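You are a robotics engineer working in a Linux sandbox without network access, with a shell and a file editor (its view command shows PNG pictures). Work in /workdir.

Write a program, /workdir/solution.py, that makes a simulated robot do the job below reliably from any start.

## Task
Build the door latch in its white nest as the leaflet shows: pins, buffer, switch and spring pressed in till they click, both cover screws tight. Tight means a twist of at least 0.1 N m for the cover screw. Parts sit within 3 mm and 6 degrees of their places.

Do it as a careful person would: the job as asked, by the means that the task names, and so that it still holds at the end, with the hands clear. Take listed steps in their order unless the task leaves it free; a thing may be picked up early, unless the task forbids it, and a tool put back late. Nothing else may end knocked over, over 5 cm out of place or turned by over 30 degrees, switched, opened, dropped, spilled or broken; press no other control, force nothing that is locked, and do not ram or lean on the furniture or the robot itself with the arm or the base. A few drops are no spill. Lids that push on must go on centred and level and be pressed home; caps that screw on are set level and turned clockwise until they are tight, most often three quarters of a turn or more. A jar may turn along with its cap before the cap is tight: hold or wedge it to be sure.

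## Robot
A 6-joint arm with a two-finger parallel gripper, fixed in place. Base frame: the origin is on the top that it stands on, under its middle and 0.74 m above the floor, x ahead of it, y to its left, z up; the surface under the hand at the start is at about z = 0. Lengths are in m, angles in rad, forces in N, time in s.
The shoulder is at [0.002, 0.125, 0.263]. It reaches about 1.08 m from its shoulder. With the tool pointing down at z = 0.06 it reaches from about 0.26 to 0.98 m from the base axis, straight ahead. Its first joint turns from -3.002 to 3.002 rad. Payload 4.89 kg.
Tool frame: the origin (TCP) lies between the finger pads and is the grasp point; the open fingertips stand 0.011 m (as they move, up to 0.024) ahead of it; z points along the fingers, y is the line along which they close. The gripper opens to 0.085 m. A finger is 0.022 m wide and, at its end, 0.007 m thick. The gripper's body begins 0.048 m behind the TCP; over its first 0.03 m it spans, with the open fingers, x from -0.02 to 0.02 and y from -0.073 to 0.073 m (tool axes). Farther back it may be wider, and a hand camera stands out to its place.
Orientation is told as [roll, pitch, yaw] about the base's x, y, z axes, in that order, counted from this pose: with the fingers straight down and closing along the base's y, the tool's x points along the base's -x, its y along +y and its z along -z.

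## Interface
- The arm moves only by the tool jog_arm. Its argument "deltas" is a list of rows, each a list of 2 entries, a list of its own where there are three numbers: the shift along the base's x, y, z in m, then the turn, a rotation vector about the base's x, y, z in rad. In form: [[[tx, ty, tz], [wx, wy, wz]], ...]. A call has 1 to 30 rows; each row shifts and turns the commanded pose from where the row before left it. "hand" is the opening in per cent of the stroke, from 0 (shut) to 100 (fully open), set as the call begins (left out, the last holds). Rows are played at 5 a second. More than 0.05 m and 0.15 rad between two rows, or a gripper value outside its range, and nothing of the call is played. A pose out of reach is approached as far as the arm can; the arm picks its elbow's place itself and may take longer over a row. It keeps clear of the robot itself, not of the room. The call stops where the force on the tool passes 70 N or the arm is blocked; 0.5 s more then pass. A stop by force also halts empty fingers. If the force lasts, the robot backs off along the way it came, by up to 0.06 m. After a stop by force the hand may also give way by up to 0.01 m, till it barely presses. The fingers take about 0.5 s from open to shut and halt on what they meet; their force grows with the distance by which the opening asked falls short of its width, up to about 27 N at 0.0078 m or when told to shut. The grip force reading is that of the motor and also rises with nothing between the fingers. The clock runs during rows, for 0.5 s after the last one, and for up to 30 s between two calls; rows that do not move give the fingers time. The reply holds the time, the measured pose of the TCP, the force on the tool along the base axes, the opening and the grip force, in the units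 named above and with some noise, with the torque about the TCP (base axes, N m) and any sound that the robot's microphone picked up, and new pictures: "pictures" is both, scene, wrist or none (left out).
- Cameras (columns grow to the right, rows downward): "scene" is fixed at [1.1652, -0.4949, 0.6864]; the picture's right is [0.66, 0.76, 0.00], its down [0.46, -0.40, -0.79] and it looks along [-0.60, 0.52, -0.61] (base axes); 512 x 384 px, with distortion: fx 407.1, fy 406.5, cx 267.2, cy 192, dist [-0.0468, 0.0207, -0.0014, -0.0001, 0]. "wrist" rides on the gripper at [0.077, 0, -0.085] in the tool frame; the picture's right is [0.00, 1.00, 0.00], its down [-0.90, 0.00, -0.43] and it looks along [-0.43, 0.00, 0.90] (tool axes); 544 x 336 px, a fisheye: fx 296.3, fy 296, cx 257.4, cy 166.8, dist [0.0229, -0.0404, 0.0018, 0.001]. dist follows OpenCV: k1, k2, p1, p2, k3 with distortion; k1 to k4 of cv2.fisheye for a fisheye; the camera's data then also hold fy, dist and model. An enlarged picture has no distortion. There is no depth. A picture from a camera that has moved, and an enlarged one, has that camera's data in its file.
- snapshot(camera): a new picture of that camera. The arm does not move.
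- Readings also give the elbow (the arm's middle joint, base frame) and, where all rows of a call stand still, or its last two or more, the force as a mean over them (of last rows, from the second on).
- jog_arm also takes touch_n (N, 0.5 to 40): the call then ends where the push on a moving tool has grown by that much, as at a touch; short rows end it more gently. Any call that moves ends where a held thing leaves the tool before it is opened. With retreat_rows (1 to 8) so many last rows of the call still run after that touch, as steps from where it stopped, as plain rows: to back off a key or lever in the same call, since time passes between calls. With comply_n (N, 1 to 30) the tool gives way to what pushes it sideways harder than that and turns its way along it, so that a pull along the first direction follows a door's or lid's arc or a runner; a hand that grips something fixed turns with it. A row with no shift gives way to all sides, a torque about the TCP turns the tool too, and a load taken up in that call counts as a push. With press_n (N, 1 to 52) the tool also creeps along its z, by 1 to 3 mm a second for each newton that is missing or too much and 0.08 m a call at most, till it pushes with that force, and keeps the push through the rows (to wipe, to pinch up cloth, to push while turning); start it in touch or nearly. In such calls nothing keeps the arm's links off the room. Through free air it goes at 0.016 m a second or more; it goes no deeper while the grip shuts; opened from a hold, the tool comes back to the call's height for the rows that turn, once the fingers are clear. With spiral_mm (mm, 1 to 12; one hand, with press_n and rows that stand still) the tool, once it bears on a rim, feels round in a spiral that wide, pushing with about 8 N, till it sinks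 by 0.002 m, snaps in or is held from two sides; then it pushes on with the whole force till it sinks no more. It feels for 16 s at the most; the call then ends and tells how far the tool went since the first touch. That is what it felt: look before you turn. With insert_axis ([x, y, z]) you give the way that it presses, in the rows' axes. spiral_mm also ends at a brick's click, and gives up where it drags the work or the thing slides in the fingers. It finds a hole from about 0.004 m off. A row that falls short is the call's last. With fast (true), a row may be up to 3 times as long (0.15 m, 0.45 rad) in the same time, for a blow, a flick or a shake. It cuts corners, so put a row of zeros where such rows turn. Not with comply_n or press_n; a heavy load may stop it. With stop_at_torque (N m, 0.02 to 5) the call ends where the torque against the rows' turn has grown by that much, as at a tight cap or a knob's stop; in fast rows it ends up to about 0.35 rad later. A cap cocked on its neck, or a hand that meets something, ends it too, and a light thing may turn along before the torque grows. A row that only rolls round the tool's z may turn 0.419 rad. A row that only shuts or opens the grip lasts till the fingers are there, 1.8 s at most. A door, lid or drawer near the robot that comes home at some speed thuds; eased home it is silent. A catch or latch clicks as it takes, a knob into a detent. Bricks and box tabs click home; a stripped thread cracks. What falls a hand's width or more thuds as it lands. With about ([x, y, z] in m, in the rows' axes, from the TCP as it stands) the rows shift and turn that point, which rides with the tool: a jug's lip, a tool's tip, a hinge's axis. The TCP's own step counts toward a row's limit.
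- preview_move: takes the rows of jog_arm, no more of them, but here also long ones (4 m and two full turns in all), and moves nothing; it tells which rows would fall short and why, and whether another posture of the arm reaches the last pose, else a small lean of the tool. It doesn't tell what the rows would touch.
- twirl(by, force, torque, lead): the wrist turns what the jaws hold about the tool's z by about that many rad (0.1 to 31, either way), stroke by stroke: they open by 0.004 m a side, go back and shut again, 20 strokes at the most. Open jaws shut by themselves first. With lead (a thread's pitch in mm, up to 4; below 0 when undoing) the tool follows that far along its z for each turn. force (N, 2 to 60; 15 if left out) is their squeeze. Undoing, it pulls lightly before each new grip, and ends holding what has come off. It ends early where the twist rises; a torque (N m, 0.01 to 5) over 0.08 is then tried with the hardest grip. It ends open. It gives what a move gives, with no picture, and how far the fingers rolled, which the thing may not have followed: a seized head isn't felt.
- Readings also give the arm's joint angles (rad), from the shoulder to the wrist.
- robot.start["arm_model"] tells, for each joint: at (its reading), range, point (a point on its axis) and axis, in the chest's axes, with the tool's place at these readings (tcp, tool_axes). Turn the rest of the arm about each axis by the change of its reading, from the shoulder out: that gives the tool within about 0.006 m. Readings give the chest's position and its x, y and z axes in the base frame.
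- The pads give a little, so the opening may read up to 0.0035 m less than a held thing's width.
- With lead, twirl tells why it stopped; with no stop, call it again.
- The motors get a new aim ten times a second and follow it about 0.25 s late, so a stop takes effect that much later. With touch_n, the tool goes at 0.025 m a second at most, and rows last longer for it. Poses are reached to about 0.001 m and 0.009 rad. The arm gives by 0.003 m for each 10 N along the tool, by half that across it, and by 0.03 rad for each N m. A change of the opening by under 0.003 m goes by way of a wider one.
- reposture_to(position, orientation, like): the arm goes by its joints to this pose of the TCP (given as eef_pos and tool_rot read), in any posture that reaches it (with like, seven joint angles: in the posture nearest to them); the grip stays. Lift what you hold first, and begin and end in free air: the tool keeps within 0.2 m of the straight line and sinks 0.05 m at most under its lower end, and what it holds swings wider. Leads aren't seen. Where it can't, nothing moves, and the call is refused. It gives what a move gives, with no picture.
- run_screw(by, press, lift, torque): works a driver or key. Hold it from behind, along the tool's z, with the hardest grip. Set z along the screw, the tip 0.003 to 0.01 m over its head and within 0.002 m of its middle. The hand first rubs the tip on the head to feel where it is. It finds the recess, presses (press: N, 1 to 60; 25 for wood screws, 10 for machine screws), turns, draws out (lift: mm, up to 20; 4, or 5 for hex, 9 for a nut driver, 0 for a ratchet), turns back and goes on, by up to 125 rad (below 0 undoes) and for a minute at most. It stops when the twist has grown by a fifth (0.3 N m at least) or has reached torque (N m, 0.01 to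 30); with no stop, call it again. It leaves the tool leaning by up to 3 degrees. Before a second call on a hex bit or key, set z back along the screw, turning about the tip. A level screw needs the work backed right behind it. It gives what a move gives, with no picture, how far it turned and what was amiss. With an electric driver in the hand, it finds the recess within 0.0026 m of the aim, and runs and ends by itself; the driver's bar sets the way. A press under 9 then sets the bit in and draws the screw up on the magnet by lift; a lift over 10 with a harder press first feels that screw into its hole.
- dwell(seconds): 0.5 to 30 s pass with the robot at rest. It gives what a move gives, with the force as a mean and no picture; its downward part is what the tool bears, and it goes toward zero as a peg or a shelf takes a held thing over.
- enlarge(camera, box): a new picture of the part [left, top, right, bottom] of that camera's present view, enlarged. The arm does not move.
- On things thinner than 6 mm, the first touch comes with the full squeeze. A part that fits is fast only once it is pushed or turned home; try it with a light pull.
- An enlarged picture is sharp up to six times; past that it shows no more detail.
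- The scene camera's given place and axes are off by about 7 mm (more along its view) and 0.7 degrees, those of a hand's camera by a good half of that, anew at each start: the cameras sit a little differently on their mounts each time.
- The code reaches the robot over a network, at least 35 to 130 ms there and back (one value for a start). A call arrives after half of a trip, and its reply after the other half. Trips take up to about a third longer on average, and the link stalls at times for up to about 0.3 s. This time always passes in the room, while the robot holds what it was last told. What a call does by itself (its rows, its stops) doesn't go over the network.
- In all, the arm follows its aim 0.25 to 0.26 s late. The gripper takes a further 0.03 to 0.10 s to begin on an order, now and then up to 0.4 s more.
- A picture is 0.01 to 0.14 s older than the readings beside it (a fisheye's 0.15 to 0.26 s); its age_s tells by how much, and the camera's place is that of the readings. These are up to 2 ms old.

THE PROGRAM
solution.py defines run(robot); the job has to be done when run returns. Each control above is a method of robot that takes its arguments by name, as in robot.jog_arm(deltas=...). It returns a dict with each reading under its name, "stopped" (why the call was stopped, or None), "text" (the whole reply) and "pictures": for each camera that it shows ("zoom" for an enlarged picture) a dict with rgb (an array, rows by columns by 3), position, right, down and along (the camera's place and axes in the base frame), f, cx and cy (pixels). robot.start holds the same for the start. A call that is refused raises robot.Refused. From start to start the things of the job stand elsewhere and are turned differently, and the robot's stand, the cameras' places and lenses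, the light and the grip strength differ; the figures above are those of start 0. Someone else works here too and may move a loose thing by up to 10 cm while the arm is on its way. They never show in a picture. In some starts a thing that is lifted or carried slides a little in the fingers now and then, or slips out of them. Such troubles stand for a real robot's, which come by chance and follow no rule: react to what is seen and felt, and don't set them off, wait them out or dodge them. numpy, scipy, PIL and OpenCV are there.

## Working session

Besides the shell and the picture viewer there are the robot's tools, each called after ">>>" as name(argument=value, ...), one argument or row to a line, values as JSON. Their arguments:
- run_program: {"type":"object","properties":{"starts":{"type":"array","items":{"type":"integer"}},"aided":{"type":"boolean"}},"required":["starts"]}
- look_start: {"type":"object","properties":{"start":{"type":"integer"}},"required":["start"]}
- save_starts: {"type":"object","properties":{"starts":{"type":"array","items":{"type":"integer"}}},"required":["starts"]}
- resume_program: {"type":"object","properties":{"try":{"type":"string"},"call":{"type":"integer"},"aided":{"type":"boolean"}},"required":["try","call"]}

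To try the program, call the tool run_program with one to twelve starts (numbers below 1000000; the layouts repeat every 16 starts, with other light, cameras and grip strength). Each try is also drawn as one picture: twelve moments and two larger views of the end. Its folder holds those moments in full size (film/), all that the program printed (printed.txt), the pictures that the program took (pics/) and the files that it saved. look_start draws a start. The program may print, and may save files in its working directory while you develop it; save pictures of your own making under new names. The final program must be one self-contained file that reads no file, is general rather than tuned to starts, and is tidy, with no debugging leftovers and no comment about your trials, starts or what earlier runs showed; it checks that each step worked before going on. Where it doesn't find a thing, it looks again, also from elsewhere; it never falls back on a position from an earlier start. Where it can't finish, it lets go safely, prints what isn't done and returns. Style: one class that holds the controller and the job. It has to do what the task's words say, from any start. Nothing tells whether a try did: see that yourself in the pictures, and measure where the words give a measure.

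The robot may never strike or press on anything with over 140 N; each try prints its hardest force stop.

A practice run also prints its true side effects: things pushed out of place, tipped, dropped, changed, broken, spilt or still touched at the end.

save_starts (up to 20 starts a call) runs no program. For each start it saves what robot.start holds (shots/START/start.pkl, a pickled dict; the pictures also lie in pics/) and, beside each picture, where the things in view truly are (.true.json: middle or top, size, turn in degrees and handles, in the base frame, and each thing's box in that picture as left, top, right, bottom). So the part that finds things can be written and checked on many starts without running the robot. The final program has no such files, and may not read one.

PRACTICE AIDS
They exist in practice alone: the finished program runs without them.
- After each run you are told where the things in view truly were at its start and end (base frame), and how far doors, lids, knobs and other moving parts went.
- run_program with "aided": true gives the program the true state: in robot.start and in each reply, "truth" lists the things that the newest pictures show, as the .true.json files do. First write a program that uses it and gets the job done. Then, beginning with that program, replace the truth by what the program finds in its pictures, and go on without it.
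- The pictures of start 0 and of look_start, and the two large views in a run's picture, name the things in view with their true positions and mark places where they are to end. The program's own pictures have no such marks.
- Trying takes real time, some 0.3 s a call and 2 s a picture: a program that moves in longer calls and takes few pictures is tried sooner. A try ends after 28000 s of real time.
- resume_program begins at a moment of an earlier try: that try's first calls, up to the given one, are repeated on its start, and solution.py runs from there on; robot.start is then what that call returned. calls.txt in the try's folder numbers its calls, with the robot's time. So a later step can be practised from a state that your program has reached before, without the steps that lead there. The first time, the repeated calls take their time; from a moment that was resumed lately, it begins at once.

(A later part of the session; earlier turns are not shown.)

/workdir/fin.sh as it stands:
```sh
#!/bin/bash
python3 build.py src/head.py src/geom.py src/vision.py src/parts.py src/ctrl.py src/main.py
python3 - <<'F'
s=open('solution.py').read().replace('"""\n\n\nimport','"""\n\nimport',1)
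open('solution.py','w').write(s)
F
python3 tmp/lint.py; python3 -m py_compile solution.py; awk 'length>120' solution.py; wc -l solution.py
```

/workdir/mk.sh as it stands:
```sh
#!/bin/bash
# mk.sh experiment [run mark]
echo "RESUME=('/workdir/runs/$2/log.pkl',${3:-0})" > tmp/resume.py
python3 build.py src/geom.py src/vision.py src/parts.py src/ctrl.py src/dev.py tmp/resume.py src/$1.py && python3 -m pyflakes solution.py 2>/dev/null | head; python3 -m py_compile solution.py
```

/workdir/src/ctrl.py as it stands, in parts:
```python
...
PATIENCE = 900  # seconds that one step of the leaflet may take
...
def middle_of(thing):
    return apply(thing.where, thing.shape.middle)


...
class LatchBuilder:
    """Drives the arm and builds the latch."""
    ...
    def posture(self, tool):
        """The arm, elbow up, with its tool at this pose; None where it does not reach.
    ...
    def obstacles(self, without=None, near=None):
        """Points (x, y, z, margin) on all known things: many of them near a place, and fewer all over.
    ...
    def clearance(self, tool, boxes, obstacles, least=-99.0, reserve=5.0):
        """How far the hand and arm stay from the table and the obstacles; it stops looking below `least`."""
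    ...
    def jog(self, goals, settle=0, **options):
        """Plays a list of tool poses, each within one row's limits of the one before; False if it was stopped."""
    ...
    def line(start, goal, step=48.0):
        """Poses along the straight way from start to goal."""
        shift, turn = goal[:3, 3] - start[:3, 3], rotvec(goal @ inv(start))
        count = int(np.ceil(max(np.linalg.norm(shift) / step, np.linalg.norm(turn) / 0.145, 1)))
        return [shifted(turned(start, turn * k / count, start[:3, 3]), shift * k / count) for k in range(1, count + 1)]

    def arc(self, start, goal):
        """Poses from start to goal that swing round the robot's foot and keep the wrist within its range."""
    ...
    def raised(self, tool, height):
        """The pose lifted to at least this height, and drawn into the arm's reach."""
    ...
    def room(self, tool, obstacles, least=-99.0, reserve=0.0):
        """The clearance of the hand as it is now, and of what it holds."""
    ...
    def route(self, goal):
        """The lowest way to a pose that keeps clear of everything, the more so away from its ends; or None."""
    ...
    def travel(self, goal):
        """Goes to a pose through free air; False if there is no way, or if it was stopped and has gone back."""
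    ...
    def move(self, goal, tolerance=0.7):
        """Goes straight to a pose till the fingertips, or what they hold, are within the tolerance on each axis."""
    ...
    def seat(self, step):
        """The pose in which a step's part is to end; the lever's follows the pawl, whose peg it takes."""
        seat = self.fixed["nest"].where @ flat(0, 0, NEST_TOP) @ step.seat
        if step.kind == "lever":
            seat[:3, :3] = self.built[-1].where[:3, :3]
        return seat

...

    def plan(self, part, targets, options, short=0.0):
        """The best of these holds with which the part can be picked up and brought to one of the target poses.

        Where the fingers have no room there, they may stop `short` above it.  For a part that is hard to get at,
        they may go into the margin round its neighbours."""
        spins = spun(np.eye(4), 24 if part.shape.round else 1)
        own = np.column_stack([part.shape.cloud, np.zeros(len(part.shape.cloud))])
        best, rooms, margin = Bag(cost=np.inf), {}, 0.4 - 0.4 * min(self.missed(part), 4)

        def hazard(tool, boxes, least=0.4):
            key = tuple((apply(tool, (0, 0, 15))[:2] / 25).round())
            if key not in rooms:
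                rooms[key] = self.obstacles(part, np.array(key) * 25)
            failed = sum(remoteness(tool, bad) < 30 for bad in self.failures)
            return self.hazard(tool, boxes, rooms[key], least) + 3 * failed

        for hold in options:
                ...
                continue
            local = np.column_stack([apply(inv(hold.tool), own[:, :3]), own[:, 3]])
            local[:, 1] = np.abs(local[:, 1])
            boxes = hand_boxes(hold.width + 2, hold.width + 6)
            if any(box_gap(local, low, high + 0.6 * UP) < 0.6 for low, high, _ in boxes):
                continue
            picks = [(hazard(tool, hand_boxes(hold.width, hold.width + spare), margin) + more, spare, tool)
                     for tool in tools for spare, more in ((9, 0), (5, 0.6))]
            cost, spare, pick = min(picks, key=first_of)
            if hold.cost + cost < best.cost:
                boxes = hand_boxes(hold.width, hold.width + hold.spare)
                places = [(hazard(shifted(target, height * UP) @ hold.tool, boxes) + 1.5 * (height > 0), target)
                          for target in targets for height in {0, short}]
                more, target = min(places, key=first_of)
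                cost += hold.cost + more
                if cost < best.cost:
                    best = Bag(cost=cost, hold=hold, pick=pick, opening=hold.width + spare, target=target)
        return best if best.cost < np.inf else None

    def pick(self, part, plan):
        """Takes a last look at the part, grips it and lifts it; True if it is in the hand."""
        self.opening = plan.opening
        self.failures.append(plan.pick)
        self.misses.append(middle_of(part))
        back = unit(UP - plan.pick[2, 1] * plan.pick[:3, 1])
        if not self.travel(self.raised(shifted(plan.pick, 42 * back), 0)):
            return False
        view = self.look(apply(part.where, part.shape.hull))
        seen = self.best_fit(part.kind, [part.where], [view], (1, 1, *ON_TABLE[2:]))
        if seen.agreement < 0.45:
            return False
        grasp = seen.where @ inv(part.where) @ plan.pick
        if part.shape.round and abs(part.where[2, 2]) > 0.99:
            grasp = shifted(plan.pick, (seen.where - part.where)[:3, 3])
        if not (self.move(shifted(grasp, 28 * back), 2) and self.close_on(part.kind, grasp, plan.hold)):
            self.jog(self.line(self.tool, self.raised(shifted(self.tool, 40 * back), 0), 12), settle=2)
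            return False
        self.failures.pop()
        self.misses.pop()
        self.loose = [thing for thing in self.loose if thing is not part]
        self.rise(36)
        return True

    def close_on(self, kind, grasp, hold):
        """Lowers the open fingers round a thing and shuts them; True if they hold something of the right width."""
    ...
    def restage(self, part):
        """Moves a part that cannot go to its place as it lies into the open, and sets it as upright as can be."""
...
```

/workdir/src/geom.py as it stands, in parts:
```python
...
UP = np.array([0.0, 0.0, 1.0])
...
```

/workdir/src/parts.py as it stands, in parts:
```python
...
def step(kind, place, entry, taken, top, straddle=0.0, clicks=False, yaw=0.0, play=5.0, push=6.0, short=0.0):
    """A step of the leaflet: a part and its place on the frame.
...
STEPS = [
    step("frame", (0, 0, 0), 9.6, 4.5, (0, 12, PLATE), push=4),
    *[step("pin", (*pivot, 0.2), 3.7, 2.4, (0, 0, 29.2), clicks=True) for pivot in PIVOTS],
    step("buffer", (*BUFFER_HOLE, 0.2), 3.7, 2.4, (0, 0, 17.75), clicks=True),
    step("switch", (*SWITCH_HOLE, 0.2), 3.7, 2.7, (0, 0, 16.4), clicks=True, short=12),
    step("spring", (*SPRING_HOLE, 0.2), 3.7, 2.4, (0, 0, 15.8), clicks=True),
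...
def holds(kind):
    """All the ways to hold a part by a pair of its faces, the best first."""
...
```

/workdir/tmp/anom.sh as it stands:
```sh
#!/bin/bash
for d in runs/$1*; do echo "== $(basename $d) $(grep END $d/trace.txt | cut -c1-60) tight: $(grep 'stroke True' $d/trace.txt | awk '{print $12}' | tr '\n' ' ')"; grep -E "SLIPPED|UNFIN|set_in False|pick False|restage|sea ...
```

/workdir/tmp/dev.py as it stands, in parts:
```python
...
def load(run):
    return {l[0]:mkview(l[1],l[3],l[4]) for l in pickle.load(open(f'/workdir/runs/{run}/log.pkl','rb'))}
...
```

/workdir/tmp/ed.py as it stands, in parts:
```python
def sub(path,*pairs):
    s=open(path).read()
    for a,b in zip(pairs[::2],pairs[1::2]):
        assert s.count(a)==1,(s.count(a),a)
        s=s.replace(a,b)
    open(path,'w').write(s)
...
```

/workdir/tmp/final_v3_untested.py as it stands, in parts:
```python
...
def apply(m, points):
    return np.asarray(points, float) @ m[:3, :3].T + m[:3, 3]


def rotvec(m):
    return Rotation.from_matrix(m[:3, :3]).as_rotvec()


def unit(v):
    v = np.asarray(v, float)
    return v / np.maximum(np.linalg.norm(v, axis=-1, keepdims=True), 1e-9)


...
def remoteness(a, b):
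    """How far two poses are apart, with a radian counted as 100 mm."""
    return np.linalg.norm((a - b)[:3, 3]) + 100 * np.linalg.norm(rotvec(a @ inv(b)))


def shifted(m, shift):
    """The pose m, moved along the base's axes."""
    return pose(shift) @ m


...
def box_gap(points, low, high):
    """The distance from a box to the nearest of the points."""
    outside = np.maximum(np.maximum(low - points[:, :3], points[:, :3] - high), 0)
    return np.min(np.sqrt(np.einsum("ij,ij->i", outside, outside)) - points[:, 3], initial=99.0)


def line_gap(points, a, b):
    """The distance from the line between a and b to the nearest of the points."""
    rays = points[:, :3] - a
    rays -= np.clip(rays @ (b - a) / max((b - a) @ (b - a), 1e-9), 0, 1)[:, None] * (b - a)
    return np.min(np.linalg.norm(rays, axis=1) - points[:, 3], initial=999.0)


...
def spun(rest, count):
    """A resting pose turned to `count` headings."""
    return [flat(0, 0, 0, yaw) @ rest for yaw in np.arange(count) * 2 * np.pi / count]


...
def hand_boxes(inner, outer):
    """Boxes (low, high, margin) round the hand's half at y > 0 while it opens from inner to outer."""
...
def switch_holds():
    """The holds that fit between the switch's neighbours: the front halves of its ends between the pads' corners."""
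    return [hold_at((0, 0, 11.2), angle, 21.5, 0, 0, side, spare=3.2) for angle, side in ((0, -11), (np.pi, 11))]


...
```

View /workdir/runs/048_start127/film.png

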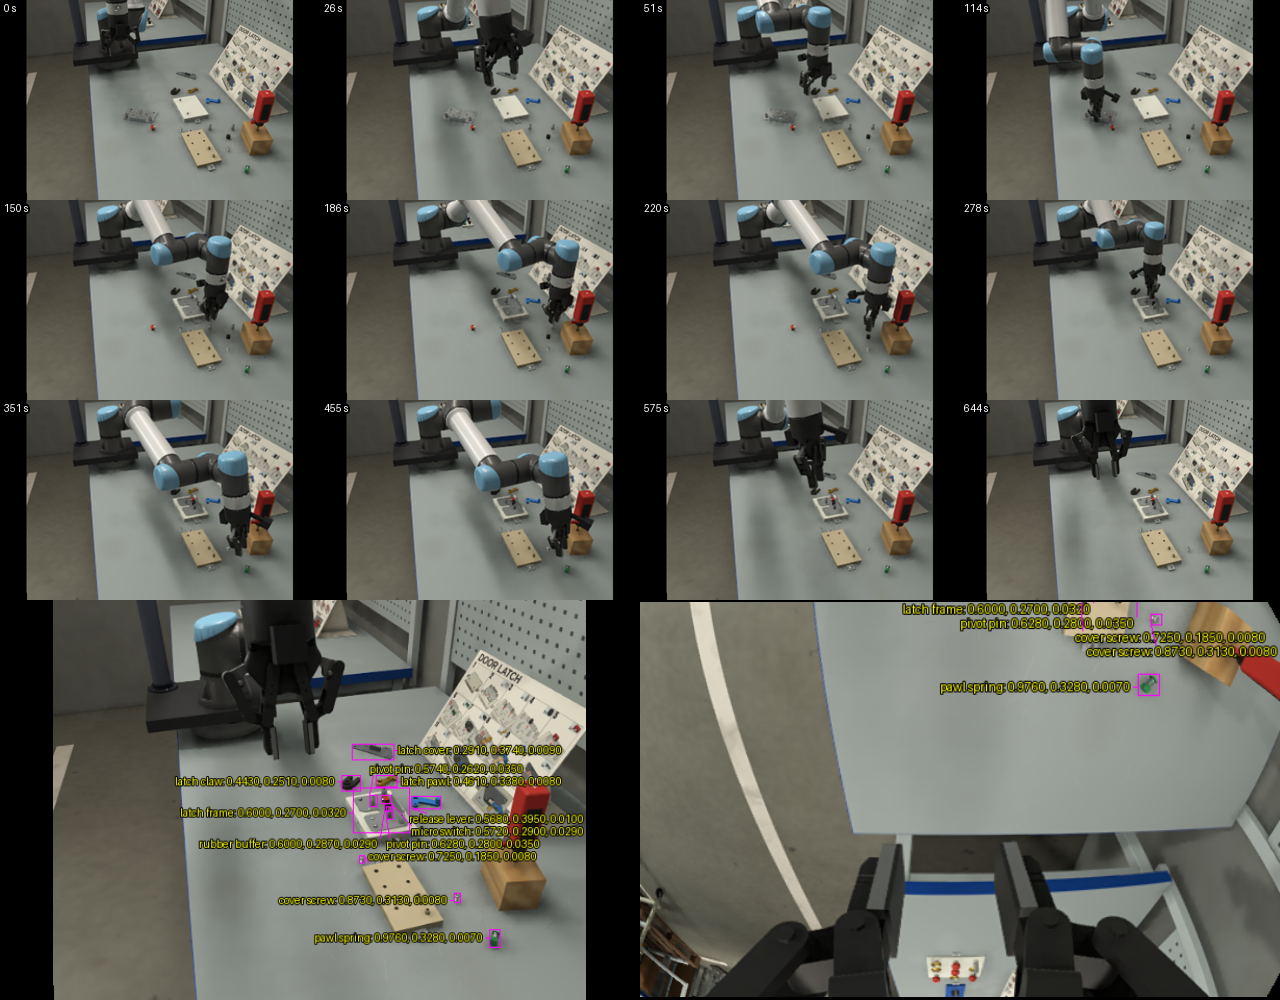

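```bash
cd /workdir; export OMP_NUM_THREADS=1 OPENBLAS_NUM_THREADS=1; cp -r src tmp/src_bak12; cat > tmp/rp.py <<'F'
import sys,pickle,numpy as np
sys.path.insert(0,'/workdir/src')
from ctrl import *
def fmt(m): return ' '.join(f'{x:.1f}' for x in m[:3,3])+' /'+' '.join(f'{x:.1f}' for x in np.degrees(rotvec(m)))
class Fake:
    def __init__(s,start): s.start=start
def restored(run,mark):
    L=pickle.load(open(f'/workdir/runs/{run}/log.pkl','rb'))
    b=LatchBuilder(Fake(L['start'])); S=L['marks'][mark]
    for k,v in pickle.loads(S['all']).items(): setattr(b,k,v)
    b.mount=S['mount']
    for t in [*b.fixed.values(),*b.loose,*b.built]+([b.held] if b.held else []): t.shape=b.shapes[t.kind]
    b.reply=[c for c in L['calls'] if c[0]<=mark and 'joint angles' in c[3]][-1][3]
    return b,L
if __name__=='__main__':
    b,L=restored('048_start127',145)
    b.failures=[];b.misses=[]
    part=[t for t in b.loose if t.kind=='spring'][0]; step=[s for s in STEPS if s.kind=='spring'][0]
    options=[h for h in holds(step.kind) if h.tool[2,2]<0]
    plan=b.plan(part,[b.seat(step)],options,step.short)
    print(plan.cost,fmt(plan.pick),plan.pick[:3,2],plan.hold.cost)
    back = unit(UP - plan.pick[2, 1] * plan.pick[:3, 1])
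    goal=b.raised(shifted(plan.pick,42*back),0)
    ob=b.obstacles()
    for t in (b.tool,plan.pick,goal):
        a=b.posture(t); print(fmt(t),t[:3,2].round(2),'reach',round(a.reach,1),'play',round(a.play,1),'roll',round(a.roll,2),'span',round(a.span),'room',round(b.room(t,ob),1))
    for h in (0,80,100,150,220,290,360):
        first, last = b.raised(b.tool, h), b.raised(goal, h)
        corners = [b.tool, first, first, *(b.raised(tool, 0) for tool in b.arc(first, last)), last, goal]
        path = [tool for a, c in zip(corners, corners[1:]) for tool in b.line(a, c)]
        pts=[t for a,c in zip([b.tool]+path,path) for t in b.line(a,c,20)]
        r=[b.room(t,ob) for t in pts]; i=int(np.argmin(r)); a=b.posture(pts[i])
        print(h,len(pts),i,round(r[i],1),fmt(pts[i]),a and (round(a.reach,1),round(a.play,1)))
F
python3 tmp/rp.py; grep -n "def holds" -A32 src/parts.py; grep -n "def rough_holds" -A22 src/parts.py;  grep -n "GRIPS = " -A22 src/parts.py
```

```text
21.13442511719125 965.8 325.2 31.8 /-143.4 -68.9 -66.9 [ 0.58998549  0.41485723 -0.69268362] 15.115739932606173
948.7 305.0 98.3 /-51.4 143.6 12.8 [ 0.37  0.3  -0.88] reach 84.0 play 43.6 roll -0.51 span 730 room 38.2
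965.8 325.2 31.8 /-143.4 -68.9 -66.9 [ 0.59  0.41 -0.69] reach 91.9 play 31.7 roll 2.5 span 722 room 0.0
959.7 331.0 72.9 /-143.4 -68.9 -66.9 [ 0.59  0.41 -0.69] reach 102.2 play 31.3 roll 2.51 span 712 room -0.4
0 25 17 -5.9 957.1 324.7 79.0 /113.0 115.6 61.0 (np.float64(101.4), np.float64(39.7))
80 25 17 -5.8 957.1 324.7 84.4 /113.0 115.6 61.0 (np.float64(101.9), np.float64(39.7))
100 26 17 -5.6 957.1 324.7 100.0 /113.0 115.6 61.0 (np.float64(103.0), np.float64(39.7))
150 31 20 -4.9 957.1 324.7 150.0 /113.0 115.6 61.0 (np.float64(104.4), np.float64(39.7))
220 40 39 -0.4 959.7 331.0 72.9 /-143.4 -68.9 -66.9 (np.float64(102.2), np.float64(31.3))
290 50 49 -0.4 959.7 331.0 72.9 /-143.4 -68.9 -66.9 (np.float64(102.2), np.float64(31.3))
360 59 58 -0.4 959.7 331.0 72.9 /-143.4 -68.9 -66.9 (np.float64(102.2), np.float64(31.3))
166:def holds(kind):
167-    """All the ways to hold a part by a pair of its faces, the best first."""
168-    found = []
169-    for grip, pitch, depth, side in itertools.product(
170-            GRIPS[kind], np.radians((0, 10, -10, 20, -20, 30, -30, 45, -45, 60, -60, 75, -75, 90, -90)),
171-            (9, 7, 5, 4, 3, 2, 1.2, 0.5), (0, 4, -4, 8, -8)):
172-        cost = grip.cost + 8 * abs(pitch) + 4 * np.exp(-depth / 2.5) + (side / 6) ** 2 - depth / 20
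173-        for angle in grip.angles:
174-            found.append(hold_at(grip.point, angle, grip.width, pitch, depth, side, cost))
175-            if grip.foot:
176-                below = (*grip.point[:2], grip.foot)
177-                found.append(hold_at(below, angle, grip.width, pitch + np.pi, depth, side, cost + 20))
178-    return sorted(found, key=lambda hold: hold.cost)
179-
180-
181-def rough_holds(part):
182-    """Pinches of a part just as it lies, whatever faces they meet; the narrow and deep ones first."""
183-    centre, cloud = apply(part.where, part.shape.centre), apply(part.where, part.shape.cloud)
184-    found = []
185-    for angle, pitch, depth, side in itertools.product(
186-            np.radians(range(0, 360, 15)), np.radians((0, 20, -20, 40, 60)), (6, 3, 0, -3), (0, 8, -8)):
187-        tips = hold_at(centre, angle, 0, pitch, depth + tip_reach(0), side).tool
188-        met = apply(inv(tips), cloud)
189-        met = met[(np.abs(met[:, 0]) < 11.5) & (met[:, 2] < 0.5)]
190-        if len(met) > 9 and np.ptp(met[:, 1]) < 70 and met[:, 2].min() < -3:
191-            width, middle = np.ptp(met[:, 1]), centre + (met[:, 1].min() + met[:, 1].max()) / 2 * tips[:3, 1]
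192-            cost = width / 3 + 4 * abs(pitch) + (side / 6) ** 2 - depth / 2
193-            found.append(hold_at(middle, angle, width, pitch, depth, side, cost, 9, width))
194-            found[-1].tool = inv(part.where) @ found[-1].tool
195-    return sorted(found, key=lambda hold: hold.cost)
196-
197-
198-def switch_holds():
181:def rough_holds(part):
182-    """Pinches of a part just as it lies, whatever faces they meet; the narrow and deep ones first."""
183-    centre, cloud = apply(part.where, part.shape.centre), apply(part.where, part.shape.cloud)
184-    found = []
185-    for angle, pitch, depth, side in itertools.product(
186-            np.radians(range(0, 360, 15)), np.radians((0, 20, -20, 40, 60)), (6, 3, 0, -3), (0, 8, -8)):
187-        tips = hold_at(centre, angle, 0, pitch, depth + tip_reach(0), side).tool
188-        met = apply(inv(tips), cloud)
189-        met = met[(np.abs(met[:, 0]) < 11.5) & (met[:, 2] < 0.5)]
190-        if len(met) > 9 and np.ptp(met[:, 1]) < 70 and met[:, 2].min() < -3:
191-            width, middle = np.ptp(met[:, 1]), centre + (met[:, 1].min() + met[:, 1].max()) / 2 * tips[:3, 1]
192-            cost = width / 3 + 4 * abs(pitch) + (side / 6) ** 2 - depth / 2
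193-            found.append(hold_at(middle, angle, width, pitch, depth, side, cost, 9, width))
194-            found[-1].tool = inv(part.where) @ found[-1].tool
195-    return sorted(found, key=lambda hold: hold.cost)
196-
197-
198-def switch_holds():
199-    """The holds that fit between the switch's neighbours: the front halves of its ends between the pads' corners."""
200-    return [hold_at((0, 0, 11.2), angle, 21.5, 0, 0, side, spare=3.2) for angle, side in ((0, -11), (np.pi, 11))]
201-
202-
203-def driver_holds():
88:GRIPS = {
89-    "frame": [grip((0, 40.3, 14.5), ALONG_Y, 3.4)] + [grip((*p, 20), ALL_ROUND, 13, 12) for p in POSTS],
90-    "pin": [grip((0, 0, 18), (90,), 10)],
91-    "buffer": [grip((0, 0, 13.5), (90,), 15, foot=6.5)],
92-    "switch": [grip((1, -3.5, 11.3), ALONG_Y, 16.5, 3), grip((0, 0, 12.5), ALONG_X, 21.5, foot=7)],
93-    "spring": [grip((0, 0, 14), ALONG_Y, 11.6, foot=7), grip((-8.3, 0, 13.5), ALONG_X, 26.2, 6, foot=7)],
94-    "claw": [grip((0, 0, 15.3), ALL_ROUND, 18), grip((12, -0.5, 7.5), ALONG_Y, 32.6, 2, foot=2.5)],
95-    "pawl": [grip((0, 0, 7.5), (-20, -12, 160, 168), 21.6, foot=2.5),
96-             grip((-5.8, -26, 7.5), ALONG_X, 11.6, 1, foot=2.5), grip((-5.9, -24, 13.5), ALL_ROUND, 5, 6)],
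97-    "lever": [grip((24, -12.1, 4), (64, 244), 17.4, foot=2), grip((46, -23.2, 16), ALL_ROUND, 12, 6)],
98-    "cover": [grip((-4, 17.05, 14), ALONG_Y, 5.5), grip((-4, 17.05, 14), ALONG_X, 31.6, 6)],
99-    "screw": [grip((0, 0, 13.1), (90,), 11), grip((0, 0, 7), (90,), 5.8, 15, foot=4)],
100-}
101-HUES = {"pawl": (0.22, 0.75), "lever": (-0.5, -0.46), "switch": (0.85, 0.03), "spring": (-0.48, 0.27),
102-        "tray": (0.12, 0.19), "block": (0.28, 0.34), "tool": (1.07, 0.09)}
103-FACES = {"frame": PLATE, "cover": 2.8, "claw": 9.85, "pawl": 9.85, "lever": 5.75}
104-SHANKS = {"pin": (3.8, 3.7), "buffer": (2.7, 3.75), "screw": (2.9, 12)}
105-SMALL = ("switch", "spring", "buffer", "pin", "screw")
106-
107-
108-def step(kind, place, entry, taken, top, straddle=0.0, clicks=False, yaw=0.0, play=5.0, push=6.0, short=0.0):
109-    """A step of the leaflet: a part and its place on the frame.
110-
```

```bash
cd /workdir; export OMP_NUM_THREADS=1 OPENBLAS_NUM_THREADS=1; cat tmp/ed.py; grep -n "def remoteness" -A5 src/geom.py; grep -n "failures" src/*.py; sed -n 1133,1333p src/ctrl.py
```

```text
def sub(path,*pairs):
    s=open(path).read()
    for a,b in zip(pairs[::2],pairs[1::2]):
        assert s.count(a)==1,(s.count(a),a)
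        s=s.replace(a,b)
    open(path,'w').write(s)
def redef(path,name,text):
    import re
    s=open(path).read()
    m=re.search(r'^( *)def '+name+r'\(.*?\n(?=\n+(?:\1(?:def |@|# -)|[A-Za-z#@]))',s+'\n\nX',re.S|re.M)
    assert m,name
    s=s[:m.start()]+text.strip('\n')+('\n' if text.strip() else '')+s[m.end()+(0 if text.strip() else 1):]
    open(path,'w').write(s)
65:def remoteness(a, b):
66-    """How far two poses are apart, with a radian counted as 100 mm."""
67-    return np.linalg.norm((a - b)[:3, 3]) + 100 * np.linalg.norm(rotvec(a @ inv(b)))
68-
69-
70-def shifted(m, shift):
src/ctrl.py:32:        self.lost, self.failures, self.misses, self.deadline = None, [], [], np.inf
src/ctrl.py:782:            failed = sum(remoteness(tool, bad) < 30 for bad in self.failures)
src/ctrl.py:813:        self.failures.append(plan.pick)
src/ctrl.py:828:        self.failures.pop()
src/ctrl.py:1108:        self.failures, self.misses, self.deadline = [], [], self.reply["clock"] + PATIENCE
src/ctrl.py:1124:                    self.failures.append(plan.target @ plan.hold.tool)
    def fit_block(self, views, centre):
        """The best fit of the screwdriver's block near a point."""
        block, driver, fits = self.shapes["block"], self.shapes["driver"], []
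        for _, where in match(block, spun(np.eye(4), 120)[:60], views, centre, 75, 2, BLOCK_TOP)[:4]:
            standing = views[-1].tool @ self.held.where if self.held else where @ flat(0, 0, TIP_IN_BLOCK)
            fits.append(fit(block, where, views, (4, 4, 1e-3, 1e-5, 1e-5, 0.05), (5, 4, 3, 2, 1.5, 1, 1),
                            others=[(driver, standing)]))
        return max(fits, key=agreement_of)

    def find_block(self):
        """Finds the screwdriver's block from close by; True if it did."""
        for _ in range(1 if self.held else 3):
            stand, views = self.fixed.get("tool"), []
            for aside in ((170, -170) if self.held else (0, 0)) if stand else ():
                if self.go_to_see(apply(stand.where, (0, 0, 60)), 380, (0.6, 0.4, 0.8), avoid=views, aside=aside):
                    views.append(self.look(apply(stand.where, self.shapes["block"].hull), 40))
            found = views and self.fit_block(views, stand.where[:3, 3])
            if found and found.agreement > 0.55:
                stand.where = found.where
                return True
            if not self.held:
                scene = make_view(self.robot.snapshot(camera="scene")["pictures"]["scene"])
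                self.find_furniture(self.overview(WHOLE_TABLE) + [scene])
        return False

    def take_driver(self):
        """Draws the screwdriver out of its block."""
        for _ in range(4):
            if not self.find_block():
                raise Unfinished("the screwdriver was not found")
            rest = self.fixed["tool"].where @ flat(0, 0, TIP_IN_BLOCK)
            obstacles = self.obstacles(self.fixed["tool"], rest[:3, 3])
            ends, boxes = (rest, shifted(rest, 72 * UP)), hand_boxes(42, 66)
            cost, hold = min(((hold.cost + sum(self.hazard(end @ hold.tool, boxes, obstacles) for end in ends), hold)
                              for hold in driver_holds()), key=first_of)
            if cost == np.inf:
                break
            self.opening = hold.width + 22
            grasp = rest @ hold.tool
            with contextlib.suppress(Slipped):
                if self.travel(shifted(grasp, 70 * UP)) and self.close_on("driver", grasp, hold):
                    self.held.spare = 20
                    self.jog(self.line(self.tool, shifted(self.tool, 70 * UP), 9), 2)
                    self.rise(15)
                    self.fixed["tool"].shape = self.shapes["block"]
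                    return
            self.rise(70)
        raise Unfinished("the screwdriver could not be taken")

    def return_driver(self):
        """Stands the screwdriver in its block again."""
        for attempt in range(4):
            if attempt:
                self.find_block()
            block = self.fixed["tool"].where @ flat(0, 0, TIP_IN_BLOCK)
            rest = block @ flat(0, 0, 0, np.pi * (block[:3, 0] @ self.held.origin[:3, 0] < 0))
            if not self.travel(self.raised(self.carrying(rest, BLOCK_TOP + 15), 0)):
                continue
            self.look_at_hold()
            self.move(self.carrying(rest, BLOCK_TOP), (1, 1, 2))
            stands = not self.feel(self.carrying(rest, -6), 5, 5)
            if self.height_over(rest) > 20:
                self.press(7, 3, spiral_mm=6)
                stands = not self.feel(self.carrying(rest, -6), 5, 5)
            if stands and -3.5 < self.height_over(rest) < 20:
                self.release()
                self.rise(30)
                self.fixed["tool"].shape = self.shapes["tool"]
                return
            self.rise(BLOCK_TOP + 15 - self.height_over(rest))
        raise Unfinished("the screwdriver would not go back into its block")

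    def gauge_tip(self, spot):
        """Finds where the bit's tip is, by a touch on a flat place and a look."""
        if not self.travel(self.carrying(spot, 30)):
            raise Unfinished("the screwdriver could not be brought to the latch")
        self.look_at_hold()
        self.feel(self.carrying(spot, -12), 3)
        self.press(5, 3)
        self.held.where = inv(self.tool) @ shifted(self.tool @ self.held.where, -self.height_over(spot) * UP)
        self.rise(24)
        self.look_at_hold(gauged=True)

    def twist(self):
        """The torque, in N m, with which the screw holds against the bit."""
        lever = (self.tool @ self.held.where - self.tool)[:3, 3] / 1000
        return self.reply["torque"][2] - np.cross(lever, self.force)[2]

    def swept(self, first):
        """How far the held thing has turned clockwise from a pose."""
        return (0.3 - heading((inv(first) @ self.tool @ self.held.where)[:3, 0])) % (2 * np.pi) - 0.3

    def engage(self, first, level):
        """Sets the bit into the screw's recess, where its tip should come to `level`; gives the height that it has."""
        for attempt, offset in enumerate((0, 0, 2, -2, 0)):
            self.move(self.carrying(first @ flat(offset, 0), level + RECESS + 2.5), (0.7, 0.7, 1.5))
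            self.press(7, 4)
            if attempt == 4 and self.height_over(first) > level + 1.4:
                self.press(7, 3, spiral_mm=2.5)
            height = self.height_over(first)
            if height < level + 1.4:
                break
            self.rise(22)
            self.look_at_hold()
        return height

    def stroke(self, first, span):
        """Turns the screw that the bit bears on till `span` past its first pose; True once it is tight."""
        if self.jog(self.helix(self.tool, span, 0.3, PITCH), fast=True, stop_at_torque=0.1):
            return False
        for _ in range(int((span + 0.1 - self.swept(first)) / 0.14)):
            self.jog(self.helix(self.tool, 0.14, 0.145), 3, press_n=12, insert_axis=DOWN)
            if self.twist() > TIGHT:
                return True
        return False

    def drive(self, screw):
        """Runs a screw down, stroke by stroke of the wrist, till it is tight with its head on the cover."""
        latch = self.fixed["nest"].where @ flat(0, 0, NEST_TOP)
        head = flat(*screw.where[:2, 3], latch[2, 3] + HEAD_TOP)
        inward = 16 * unit((latch - head)[:3, 3] @ latch[:3, 0] * latch[:3, 0])
        level = apply(screw.where, (0, 0, 16))[2] - head[2, 3] - RECESS
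        for _ in range(7):
            if self.sagging():
                self.return_driver()
                self.take_driver()
            first, span = self.free_turn(head)
            span = (span + 0.01) // (np.pi / 2) * np.pi / 2
            if not span:
                break
            self.gauge_tip(shifted(first, inward + (COVER_TOP - HEAD_TOP) * UP))
            for count in range(int(60 / span)):
                height = self.engage(first, level)
                if not max(level - 1.4 if count else -9, -RECESS - 1.2) < height < level + 1.4:
                    level += (height > level and not count) * 1.0
                    break
                level = max(height - span / (2 * np.pi) * PITCH, -RECESS)
                tight = self.stroke(first, span)
                if tight and height < 2 - RECESS:
                    screw.where = shifted(head, -16 * UP)
                    self.rise(30)
                    return
                if tight or self.sagging():
                    break
                lifted = shifted(self.tool, 8 * UP)
                self.jog([lifted] * 2 + self.helix(lifted, -self.swept(first), 0.4), 1, fast=True)
            self.rise(30)
        raise Unfinished("a screw could not be tightened")

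    def sagging(self):
        """Whether the screwdriver has slid so far in the fingers that it should be gripped anew."""
        return (self.held.where - self.held.meant)[2, 3] > 16

    def tighten_screws(self):
        self.take_driver()
        try:
            for screw in self.built[-2:]:
                self.drive(screw)
            self.return_driver()
        except Slipped:
            raise Unfinished("the screwdriver slipped out of the hand") from None

    # ----- the job -----

    def check(self):
        """Makes sure that nothing has popped out, and that the cover and the screws' heads are down."""
        self.secure()
        self.go_to_see(apply(self.fixed["nest"].where, (0, 0, NEST_TOP)), 230)
        for part in self.built[-3:]:
            if self.inspect(part.kind, part.where, (0,)) is None:
                raise Unfinished(f"the {part.kind} is not seen in its place")

    def finish(self):
        """Puts away whatever is in the hand and draws the arm clear; failing its block, the driver is laid down."""
        with contextlib.suppress(Slipped):
            if self.held and self.held.kind == "driver":
                self.rise()
                try:
                    self.return_driver()
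                except Unfinished:
                    self.held.origin = pose(turn=(0, 1.2, 0)) @ FINGERS_DOWN @ self.held.where
            if self.held:
                self.put_aside()
        self.rise(60)

    def build(self):
        """Does the whole job; whatever stops it, the hand is emptied and the rest is reported."""
        jobs = [("finding the parts", self.survey),
                *[(f"setting in the {step.kind}", functools.partial(self.install, step)) for step in STEPS],
                ("tightening the screws", self.tighten_screws), ("the last check", self.check),
                ("clearing away", self.finish)]
        while jobs:
            try:
                jobs[0][1]()
            except Exception as trouble:
                print(f"Stopped: {trouble}. Not done: {', '.join(name for name, _ in jobs)}.")
                with contextlib.suppress(self.robot.Refused):
                    self.finish()
                return
            jobs.pop(0)
        print("The latch is built and both screws are tight.")
```

```bash
cd /workdir; tmp/anom.sh 048 110 9 | grep -v "spring" | cut -c1-150 | head -90
```

```text
== 048_start116 [645 1380s] END real 2079 cpu 194 tight: 0.289 0.232 
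[138 288s] restage None cpu14
[158 340s] restage None cpu8
[239 488s] lower SLIPPED [456. -39.   0.] 459.00 -39.40 148.20 /-18.2 -149.9 -4.5;
[239 488s] set_in SLIPPED [456. -39.   0.] 459.00 -39.40 148.20 /-18.2 -149.9 -4.5;
[244 498s] search claw 0 pawl:0.80 lever:0.86 cover:0.86 screw:0.69(t180) screw:0.57 screw:0.37 screw:0.57(t77
[295 613s] set_in False cpu2
   gauges 3 takes 1 spirals 9
== 048_start120 [597 1259s] END real 1917 cpu 133 tight: 0.251 0.27 
[127 278s] restage None cpu10
[144 327s] restage None cpu8
[289 582s] set_in False cpu2
[591 1252s] travel failed 230.69 -600.14 146.55 /-131.8 -122.6 -0.0;
[591 1252s] travel failed 230.78 -599.94 146.55 /-108.5 -143.6 -0.0;
[591 1252s] travel failed 230.54 -600.30 146.55 /-151.1 -97.8 -0.1;
[591 1252s] travel failed 230.34 -600.39 146.55 /-165.8 -70.1 -0.1;
[591 1252s] travel failed 230.12 -600.41 146.55 /-175.4 -40.3 -0.1;
   gauges 2 takes 1 spirals 7
== 048_start121 [467 1036s] END real 1624 cpu 158 tight: 0.26 0.288 
[170 367s] restage None cpu3
[186 422s] restage None cpu4
   gauges 2 takes 1 spirals 7
== 048_start122 [531 1107s] END real 1678 cpu 118 tight: 0.33 0.33 
[19 40s] travel failed 27.48 272.12 351.24 /170.4 -45.4 16.7;
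[21 46s] travel failed 22.95 260.10 351.24 /177.5 -15.3 17.4;
[23 51s] travel failed -8.21 264.50 346.49 /15.0 173.4 -0.8;
[25 56s] travel failed -0.29 286.92 346.49 /44.9 168.3 -2.4;
[27 62s] travel failed 14.82 305.28 346.49 /73.6 158.2 -3.9;
[130 292s] restage None 
[228 469s] lower SLIPPED [-48. 516.   0.] -47.60 515.70 99.60 /-179.9 -1.0 0.8;
[228 469s] set_in SLIPPED [-48. 516.   0.] -47.60 515.70 99.60 /-179.9 -1.0 0.8;
[233 480s] search claw 0 pawl:0.75! lever:0.87 cover:0.90 pin:0.51 buffer:0.37(t34) screw:0.79 claw:0.86 cpu2
   gauges 2 takes 1 spirals 7
== 048_start124 [520 1022s] END real 1554 cpu 123 tight: 0.28 0.253 
[166 327s] travel failed 801.10 293.81 78.38 /20.0 177.3 -0.3;
[166 327s] pick False 0.0 
[271 528s] lower SLIPPED [603. 271.   0.] 598.40 287.50 99.80 /-1.1 179.6 0.8;
[278 543s] set_in False cpu3
   gauges 2 takes 1 spirals 6
== 048_start125 [644 1352s] END real 2012 cpu 180 tight: 0.25 0.241 
[178 365s] restage None cpu3
[194 409s] restage None cpu4
[261 543s] set_in False cpu2
[408 846s] pick False 19.9 
[438 916s] search screw True  cpu2
[454 948s] search screw 2 screw:0.66(t77) cpu25
   gauges 3 takes 1 spirals 9
== 048_start126 [546 1176s] END real 1894 cpu 135 tight: 0.301 0.31 
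[132 301s] pick False 31.0 
[158 369s] restage None 
[173 409s] restage None 
   gauges 3 takes 1 spirals 8
== 048_start127 [256 644s] END real 1035 cpu 185 tight: 
[145 315s] travel failed 959.66 330.99 72.92 /-143.4 -68.9 -66.9;
[145 315s] pick False 0.2 
[151 334s] travel failed 959.48 330.79 72.94 /-143.3 -69.1 -66.8;
[151 334s] pick False 34.8 
[157 359s] travel failed 959.75 331.53 72.60 /-145.1 -71.5 -63.2;
[157 359s] pick False 34.8 
[163 386s] travel failed 959.71 330.96 72.95 /-143.3 -69.1 -66.8;
[163 386s] pick False 34.8 
[169 412s] travel failed 959.78 331.11 72.93 /-143.5 -68.9 -66.9;
   gauges 0 takes 0 spirals 2
== 048_start130 [556 1241s] END real 1969 cpu 167 tight: 0.248 0.319 
[85 229s] search pin True switch:0.78 claw:0.85 pawl:0.64 lever:0.82 cover:0.62 buffer:0.90 screw:0.80! screw:
[244 544s] set_in False cpu2
   gauges 2 takes 1 spirals 11
== 048_start131 [470 1041s] END real 1667 cpu 129 tight: 0.26 0.278 
[246 524s] pick False 19.7 
[276 602s] search screw True  cpu2
[292 635s] search screw 2 screw:0.57(t77) cpu10
[311 690s] restage None cpu3
   gauges 2 takes 1 spirals 9
== 048_start133 [509 1087s] END real 1784 cpu 155 tight: 0.29 0.352 
[95 216s] pick False 24.1 
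[115 275s] pick False 23.9 
[115 275s] restage None cpu15
[132 324s] pick SLIPPED [ 345. -435.    0.] 319.50 -426.50 41.70 /20.7 158.7 -3.7;
[132 324s] restage SLIPPED [ 345. -435.    0.] 319.50 -426.50 41.70 /20.7 158.7 -3.7;
[154 382s] restage None 
   gauges 2 takes 1 spirals 7
== 048_start135 [558 1231s] END real 1997 cpu 130 tight: 0.23 0.227 
[223 471s] set_in False cpu2
[298 634s] pick False 30.9 
[304 645s] search pawl 0 lever:0.89 cover:0.80 screw:0.47 screw:0.53 pawl:0.91 cpu3
   gauges 2 takes 1 spirals 9
```

```bash
cd /workdir; export OMP_NUM_THREADS=1 OPENBLAS_NUM_THREADS=1; cat > tmp/e.py <<'F'
import sys; sys.path.insert(0,'tmp')
from ed import *
sub('src/ctrl.py',
'''        self.lost, self.failures, self.misses, self.deadline = None, [], [], np.inf
''','''        self.lost, self.failures, self.barred, self.misses, self.deadline = None, [], [], [], np.inf
''',
'''        self.failures, self.misses, self.deadline = [], [], self.reply["clock"] + PATIENCE
''','''        self.failures, self.barred, self.misses, self.deadline = [], [], [], self.reply["clock"] + PATIENCE
''',
'''    def plan(self, part, targets, options, short=0.0):
''','''    def above(self, grasp, height=42):
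        """The pose from which the open fingers come down on a grasp."""
        return self.raised(shifted(grasp, height * unit(UP - grasp[2, 1] * grasp[:3, 1])), 0)

    def plan(self, part, targets, options, short=0.0):
''',
'''        def hazard(tool, boxes, least=0.4):
            key = tuple((apply(tool, (0, 0, 15))[:2] / 25).round())
            if key not in rooms:
                rooms[key] = self.obstacles(part, np.array(key) * 25)
            failed = sum(remoteness(tool, bad) < 30 for bad in self.failures)
            return self.hazard(tool, boxes, rooms[key], least) + 3 * failed
''','''        def around(tool):
            key = tuple((apply(tool, (0, 0, 15))[:2] / 25).round())
            if key not in rooms:
                rooms[key] = self.obstacles(part, np.array(key) * 25)
            return rooms[key]

        def hazard(tool, boxes, least=0.4):
            failed = sum(remoteness(tool, bad) < 30 for bad in self.failures)
            return self.hazard(tool, boxes, around(tool), least) + 3 * failed

        def accessible(tool, boxes):
            return (all(remoteness(tool, bad) > 20 for bad in self.barred)
                    and self.clearance(self.above(tool), boxes, around(tool), 0.6, 0) > 0.6)
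''',
'''            cost, spare, pick = min(picks, key=first_of)
            if hold.cost + cost < best.cost:
                boxes = hand_boxes(hold.width, hold.width + hold.spare)
''','''            for cost, spare, pick in sorted(picks, key=first_of):
                if hold.cost + cost >= best.cost or accessible(pick, hand_boxes(hold.width, hold.width + spare)):
                    break
            else:
                continue
            if hold.cost + cost < best.cost:
                boxes = hand_boxes(hold.width, hold.width + hold.spare)
''',
'''        self.failures.append(plan.pick)
        self.misses.append(middle_of(part))
        back = unit(UP - plan.pick[2, 1] * plan.pick[:3, 1])
        if not self.travel(self.raised(shifted(plan.pick, 42 * back), 0)):
            return False
''','''        if not self.travel(self.above(plan.pick)):
            self.barred.append(plan.pick)
            return False
        self.failures.append(plan.pick)
        self.misses.append(middle_of(part))
''',
'''        if not (self.move(shifted(grasp, 28 * back), 2) and self.close_on(part.kind, grasp, plan.hold)):
            self.jog(self.line(self.tool, self.raised(shifted(self.tool, 40 * back), 0), 12), settle=2)
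''','''        if not (self.move(self.above(grasp, 28), 2) and self.close_on(part.kind, grasp, plan.hold)):
            self.jog(self.line(self.tool, self.above(self.tool), 12), settle=2)
''')
F
python3 tmp/e.py; cat > tmp/rp2.py <<'F'
from rp import *
import time
b,L=restored('048_start127',145)
b.failures=[];b.misses=[];b.barred=[]
part=[t for t in b.loose if t.kind=='spring'][0]; step=[s for s in STEPS if s.kind=='spring'][0]
options=[h for h in holds(step.kind) if h.tool[2,2]<0]
t=time.time()
plan=b.plan(part,[b.seat(step)],options,step.short)
print(time.time()-t, plan and (plan.cost,fmt(plan.pick),plan.pick[:3,2],plan.hold.cost, b.route(b.above(plan.pick)) is not None))
def pick(part,plan):
    print('restage pick',plan.cost,fmt(plan.pick),plan.pick[:3,2],plan.hold.width,fmt(plan.target),b.route(b.above(plan.pick)) is not None); return False
b.pick=pick
t=time.time(); b.restage(part); print(time.time()-t)
F
cd tmp; python3 rp2.py
```

```text
0.9624800682067871 (np.float64(21.734425117191247), '965.8 325.2 31.8 /-143.4 -68.9 -66.9', array([ 0.58998549,  0.41485723, -0.69268362]), np.float64(15.115739932606173), False)
restage pick 21.845917680984122 965.8 325.2 31.8 /-143.4 -68.9 -66.9 [ 0.58998549  0.41485723 -0.69268362] 26.2 484.7 68.3 0.4 /6.1 -10.5 59.8 False
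1.8551506996154785
```

```bash
cd /workdir; export OMP_NUM_THREADS=1 OPENBLAS_NUM_THREADS=1; grep -n "def hand_boxes" -A16 src/*.py | cut -d- -f3- ; cat > tmp/rp3.py <<'F'
from rp import *
b,L=restored('048_start127',145)
b.failures=[];b.misses=[];b.barred=[]
part=[t for t in b.loose if t.kind=='spring'][0]; step=[s for s in STEPS if s.kind=='spring'][0]
options=[h for h in holds(step.kind) if h.tool[2,2]<0]
plan=b.plan(part,[b.seat(step)],options,step.short)
print(b.width,b.opening,plan.opening); b.opening=plan.opening
ob=b.obstacles()
for h in (0,10,20,28,42,60):
    tool=b.above(plan.pick,h)
    boxes=hand_boxes(b.width,b.opening)
    local = ob.rough.copy(); local[:, :3] = (local[:, :3] - tool[:3, 3]) @ tool[:3, :3]; local[:, 1] = np.abs(local[:, 1])
    arm=b.posture(tool)
    print(h,round(b.room(tool,ob),1),[round(box_gap(local,lo,hi)-m,1) for lo,hi,m in boxes],[round(line_gap(ob.tall,a,c)-r,1) for a,c,r in arm.links])
print(b.route(b.above(plan.pick)) is not None)
print({k:fmt(t.where) for k,t in b.fixed.items()})
for k in range(6):
    b.barred.append(plan.pick)
    plan=b.plan(part,[b.seat(step)],options,step.short)
    if not plan: print(None); break
    b.opening=plan.opening
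    print(plan.cost,fmt(plan.pick),plan.pick[:3,2].round(2),plan.hold.width,b.route(b.above(plan.pick)) is not None)
F
cd tmp; python3 rp3.py
```

```text
src/parts.py:145:def hand_boxes(inner, outer):
    """Boxes (low, high, margin) round the hand's half at y > 0 while it opens from inner to outer."""
    tip = tip_reach(inner)
    return [(np.array(low, float), np.array(high, float), margin) for low, high, margin in (
        ((-11, inner / 2, -30), (11, outer / 2 + 7, tip), 0),
        ((-7.5, inner / 2, -30), (7.5, outer / 2 + 14, tip - 4.5), 0),
        ((-14, inner / 2, -48), (14, outer / 2 + 40, tip - 34), 1),
        ((-20, 0, -80), (20, 73, -48), 2),
        ((-42, 0, -200), (42, 62, -78), 2),
        ((20, 0, -115), (100, 26, -68), 2))]


def hold_at(point, angle, width, pitch, depth, side=0.0, cost=0.0, spare=4.5, slack=2.5):
    """The tool's pose, in a thing's frame, with its fingertips `depth` past a point and `side` beside it.

    The fingers should shut to within `slack` of the width, and open by `spare` to let go."""
    tail = pose(turn=(0, pitch, 0)) @ FINGERS_DOWN @ pose((side, 0, depth - tip_reach(width)))
0.2 35.2 31.2
0 0.0 [np.float64(0.0), np.float64(0.0), np.float64(7.1), np.float64(5.3), np.float64(14.3), np.float64(39.0)] [np.float64(115.9), np.float64(138.2), np.float64(244.0), np.float64(72.6)]
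10 3.1 [np.float64(3.1), np.float64(8.8), np.float64(3.8), np.float64(3.4), np.float64(23.6), np.float64(37.0)] [np.float64(114.5), np.float64(140.8), np.float64(245.0), np.float64(72.1)]
20 -1.1 [np.float64(13.1), np.float64(18.8), np.float64(-1.1), np.float64(8.6), np.float64(22.7), np.float64(35.0)] [np.float64(113.5), np.float64(143.9), np.float64(246.3), np.float64(71.6)]
28 -2.5 [np.float64(21.1), np.float64(25.1), np.float64(-2.5), np.float64(13.6), np.float64(21.6), np.float64(33.5)] [np.float64(112.5), np.float64(146.2), np.float64(247.6), np.float64(71.2)]
42 0.4 [np.float64(30.9), np.float64(23.9), np.float64(0.4), np.float64(12.4), np.float64(19.9), np.float64(30.8)] [np.float64(111.7), np.float64(145.5), np.float64(248.3), np.float64(70.6)]
60 10.0 [np.float64(30.9), np.float64(23.9), np.float64(10.0), np.float64(11.4), np.float64(18.1), np.float64(28.4)] [np.float64(112.4), np.float64(144.8), np.float64(246.6), np.float64(69.9)]
True
{'stand': '0.0 0.0 0.0 /0.0 0.0 0.0', 'nest': '599.9 269.8 0.1 /-0.0 -0.0 -0.0', 'leaflet': '535.3 582.9 -0.0 /69.1 69.5 69.5', 'tray': '835.8 219.6 -0.0 /-0.0 0.0 -0.0', 'tool': '873.7 418.7 -0.0 /-0.0 0.0 167.9'}
None
```

```bash
cd /workdir; export OMP_NUM_THREADS=1 OPENBLAS_NUM_THREADS=1; cat > tmp/e.py <<'F'
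import sys; sys.path.insert(0,'tmp')
from ed import *
sub('src/ctrl.py',
'''            return (all(remoteness(tool, bad) > 20 for bad in self.barred)
                    and self.clearance(self.above(tool), boxes, around(tool), 0.6, 0) > 0.6)
''','''            return all(remoteness(tool, bad) > 20 for bad in self.barred) and all(
                self.clearance(self.above(tool, height), boxes, around(tool), least, 0) >= least
                for height, least in ((42, 0.6), (28, margin), (14, margin)))
''')
F
python3 tmp/e.py; cd tmp; python3 rp2.py; cat > rp4.py <<'F'
import sys,pickle,glob,re,time,numpy as np
sys.path.insert(0,sys.argv[1])
from ctrl import *
class Fake:
    def __init__(s,start): s.start=start
out={}; T=0
for d in sorted(glob.glob('/workdir/runs/048_*')):
    L=pickle.load(open(d+'/log.pkl','rb')); b=LatchBuilder(Fake(L['start']))
    for m in re.finditer(r'\[(\d+) \S+ MARK find (\w+)',open(d+'/trace.txt').read()):
        n,kind=int(m[1]),m[2]; S=L['marks'][n]
        for k,v in pickle.loads(S['all']).items(): setattr(b,k,v)
        b.barred=[]
        for t in [*b.fixed.values(),*b.loose,*b.built]+([b.held] if b.held else []): t.shape=b.shapes[t.kind]
        b.reply=[c for c in L['calls'] if c[0]<=n and 'joint angles' in c[3]][-1][3]
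        step=STEPS[len(b.built)]
        if step.kind!=kind: continue
        P=[t for t in b.loose if t.kind==kind]
        if not P: continue
        part=max(P,key=lambda t:t.agreement)
        seats = [b.seat(step) @ spin for spin in spun(np.eye(4), 24 if b.shapes[step.kind].round else 1)]
        options = switch_holds() if step.kind == "switch" else [h for h in holds(step.kind) if h.tool[2, 2] < 0]
        t=time.time(); p=b.plan(part,seats,options,step.short); T+=time.time()-t
        out[d[-3:],n,kind]=p and (round(float(p.cost),2),p.opening)
pickle.dump(out,open(sys.argv[2],'wb')); print(len(out),T)
F
python3 rp4.py /workdir/tmp/src_bak12 old.pkl; python3 rp4.py /workdir/src new.pkl; python3 -c "
import pickle
a=pickle.load(open('old.pkl','rb'));b=pickle.load(open('new.pkl','rb'))
for k in a:
    if a[k]!=b[k]: print(k,a[k],b[k])"
```

```text
1.037174940109253 None
restage pick 13.414160022944039 969.7 322.8 30.9 /-61.7 148.9 10.9 [ 0.24184476  0.24184476 -0.93969262] 28.13004925487769 477.6 50.4 0.4 /-10.5 -8.2 -103.1 True
2.082174062728882
156 69.83569073677063
156 68.84102535247803
('127', 139, 'spring') (21.02, 35.2) (23.27, 31.2)
('127', 145, 'spring') (24.13, 35.2) (26.57, 31.2)
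('127', 151, 'spring') (27.07, 35.2) (29.43, 31.2)
('127', 157, 'spring') (30.58, 35.2) (32.63, 31.2)
('127', 163, 'spring') (33.07, 35.2) (34.83, 35.2)
('127', 169, 'spring') (36.13, 35.2) (37.97, 35.2)
('127', 175, 'spring') (39.26, 35.2) (41.16, 31.2)
```

```bash
cd /workdir; export OMP_NUM_THREADS=1 OPENBLAS_NUM_THREADS=1; ./fin.sh; cp solution.py tmp/final_v4_untested.py; cat src/x_all.py; ./mk.sh x_all
```

```text
undefined set()
unused {'THREAD'}
no attr set() unused methods set() unused attrs set()
['                print(f"Stopped: {trouble}. Not done: {\', \'.join(name for name, _ in jobs)}.")', '        print("The latch is built and both screws are tight.")']
2183 solution.py
def run(robot):
    d=Dev(robot)
    try:
        d.build()
    except Exception:
        d.say(traceback.format_exc()); print(traceback.format_exc()[-600:])
    try:
        r=d.robot.snapshot(camera='scene'); d.say('END',f'real {time.time()-d.t0:.0f} cpu {time.process_time():.0f}')
    finally:
        d.save()
```

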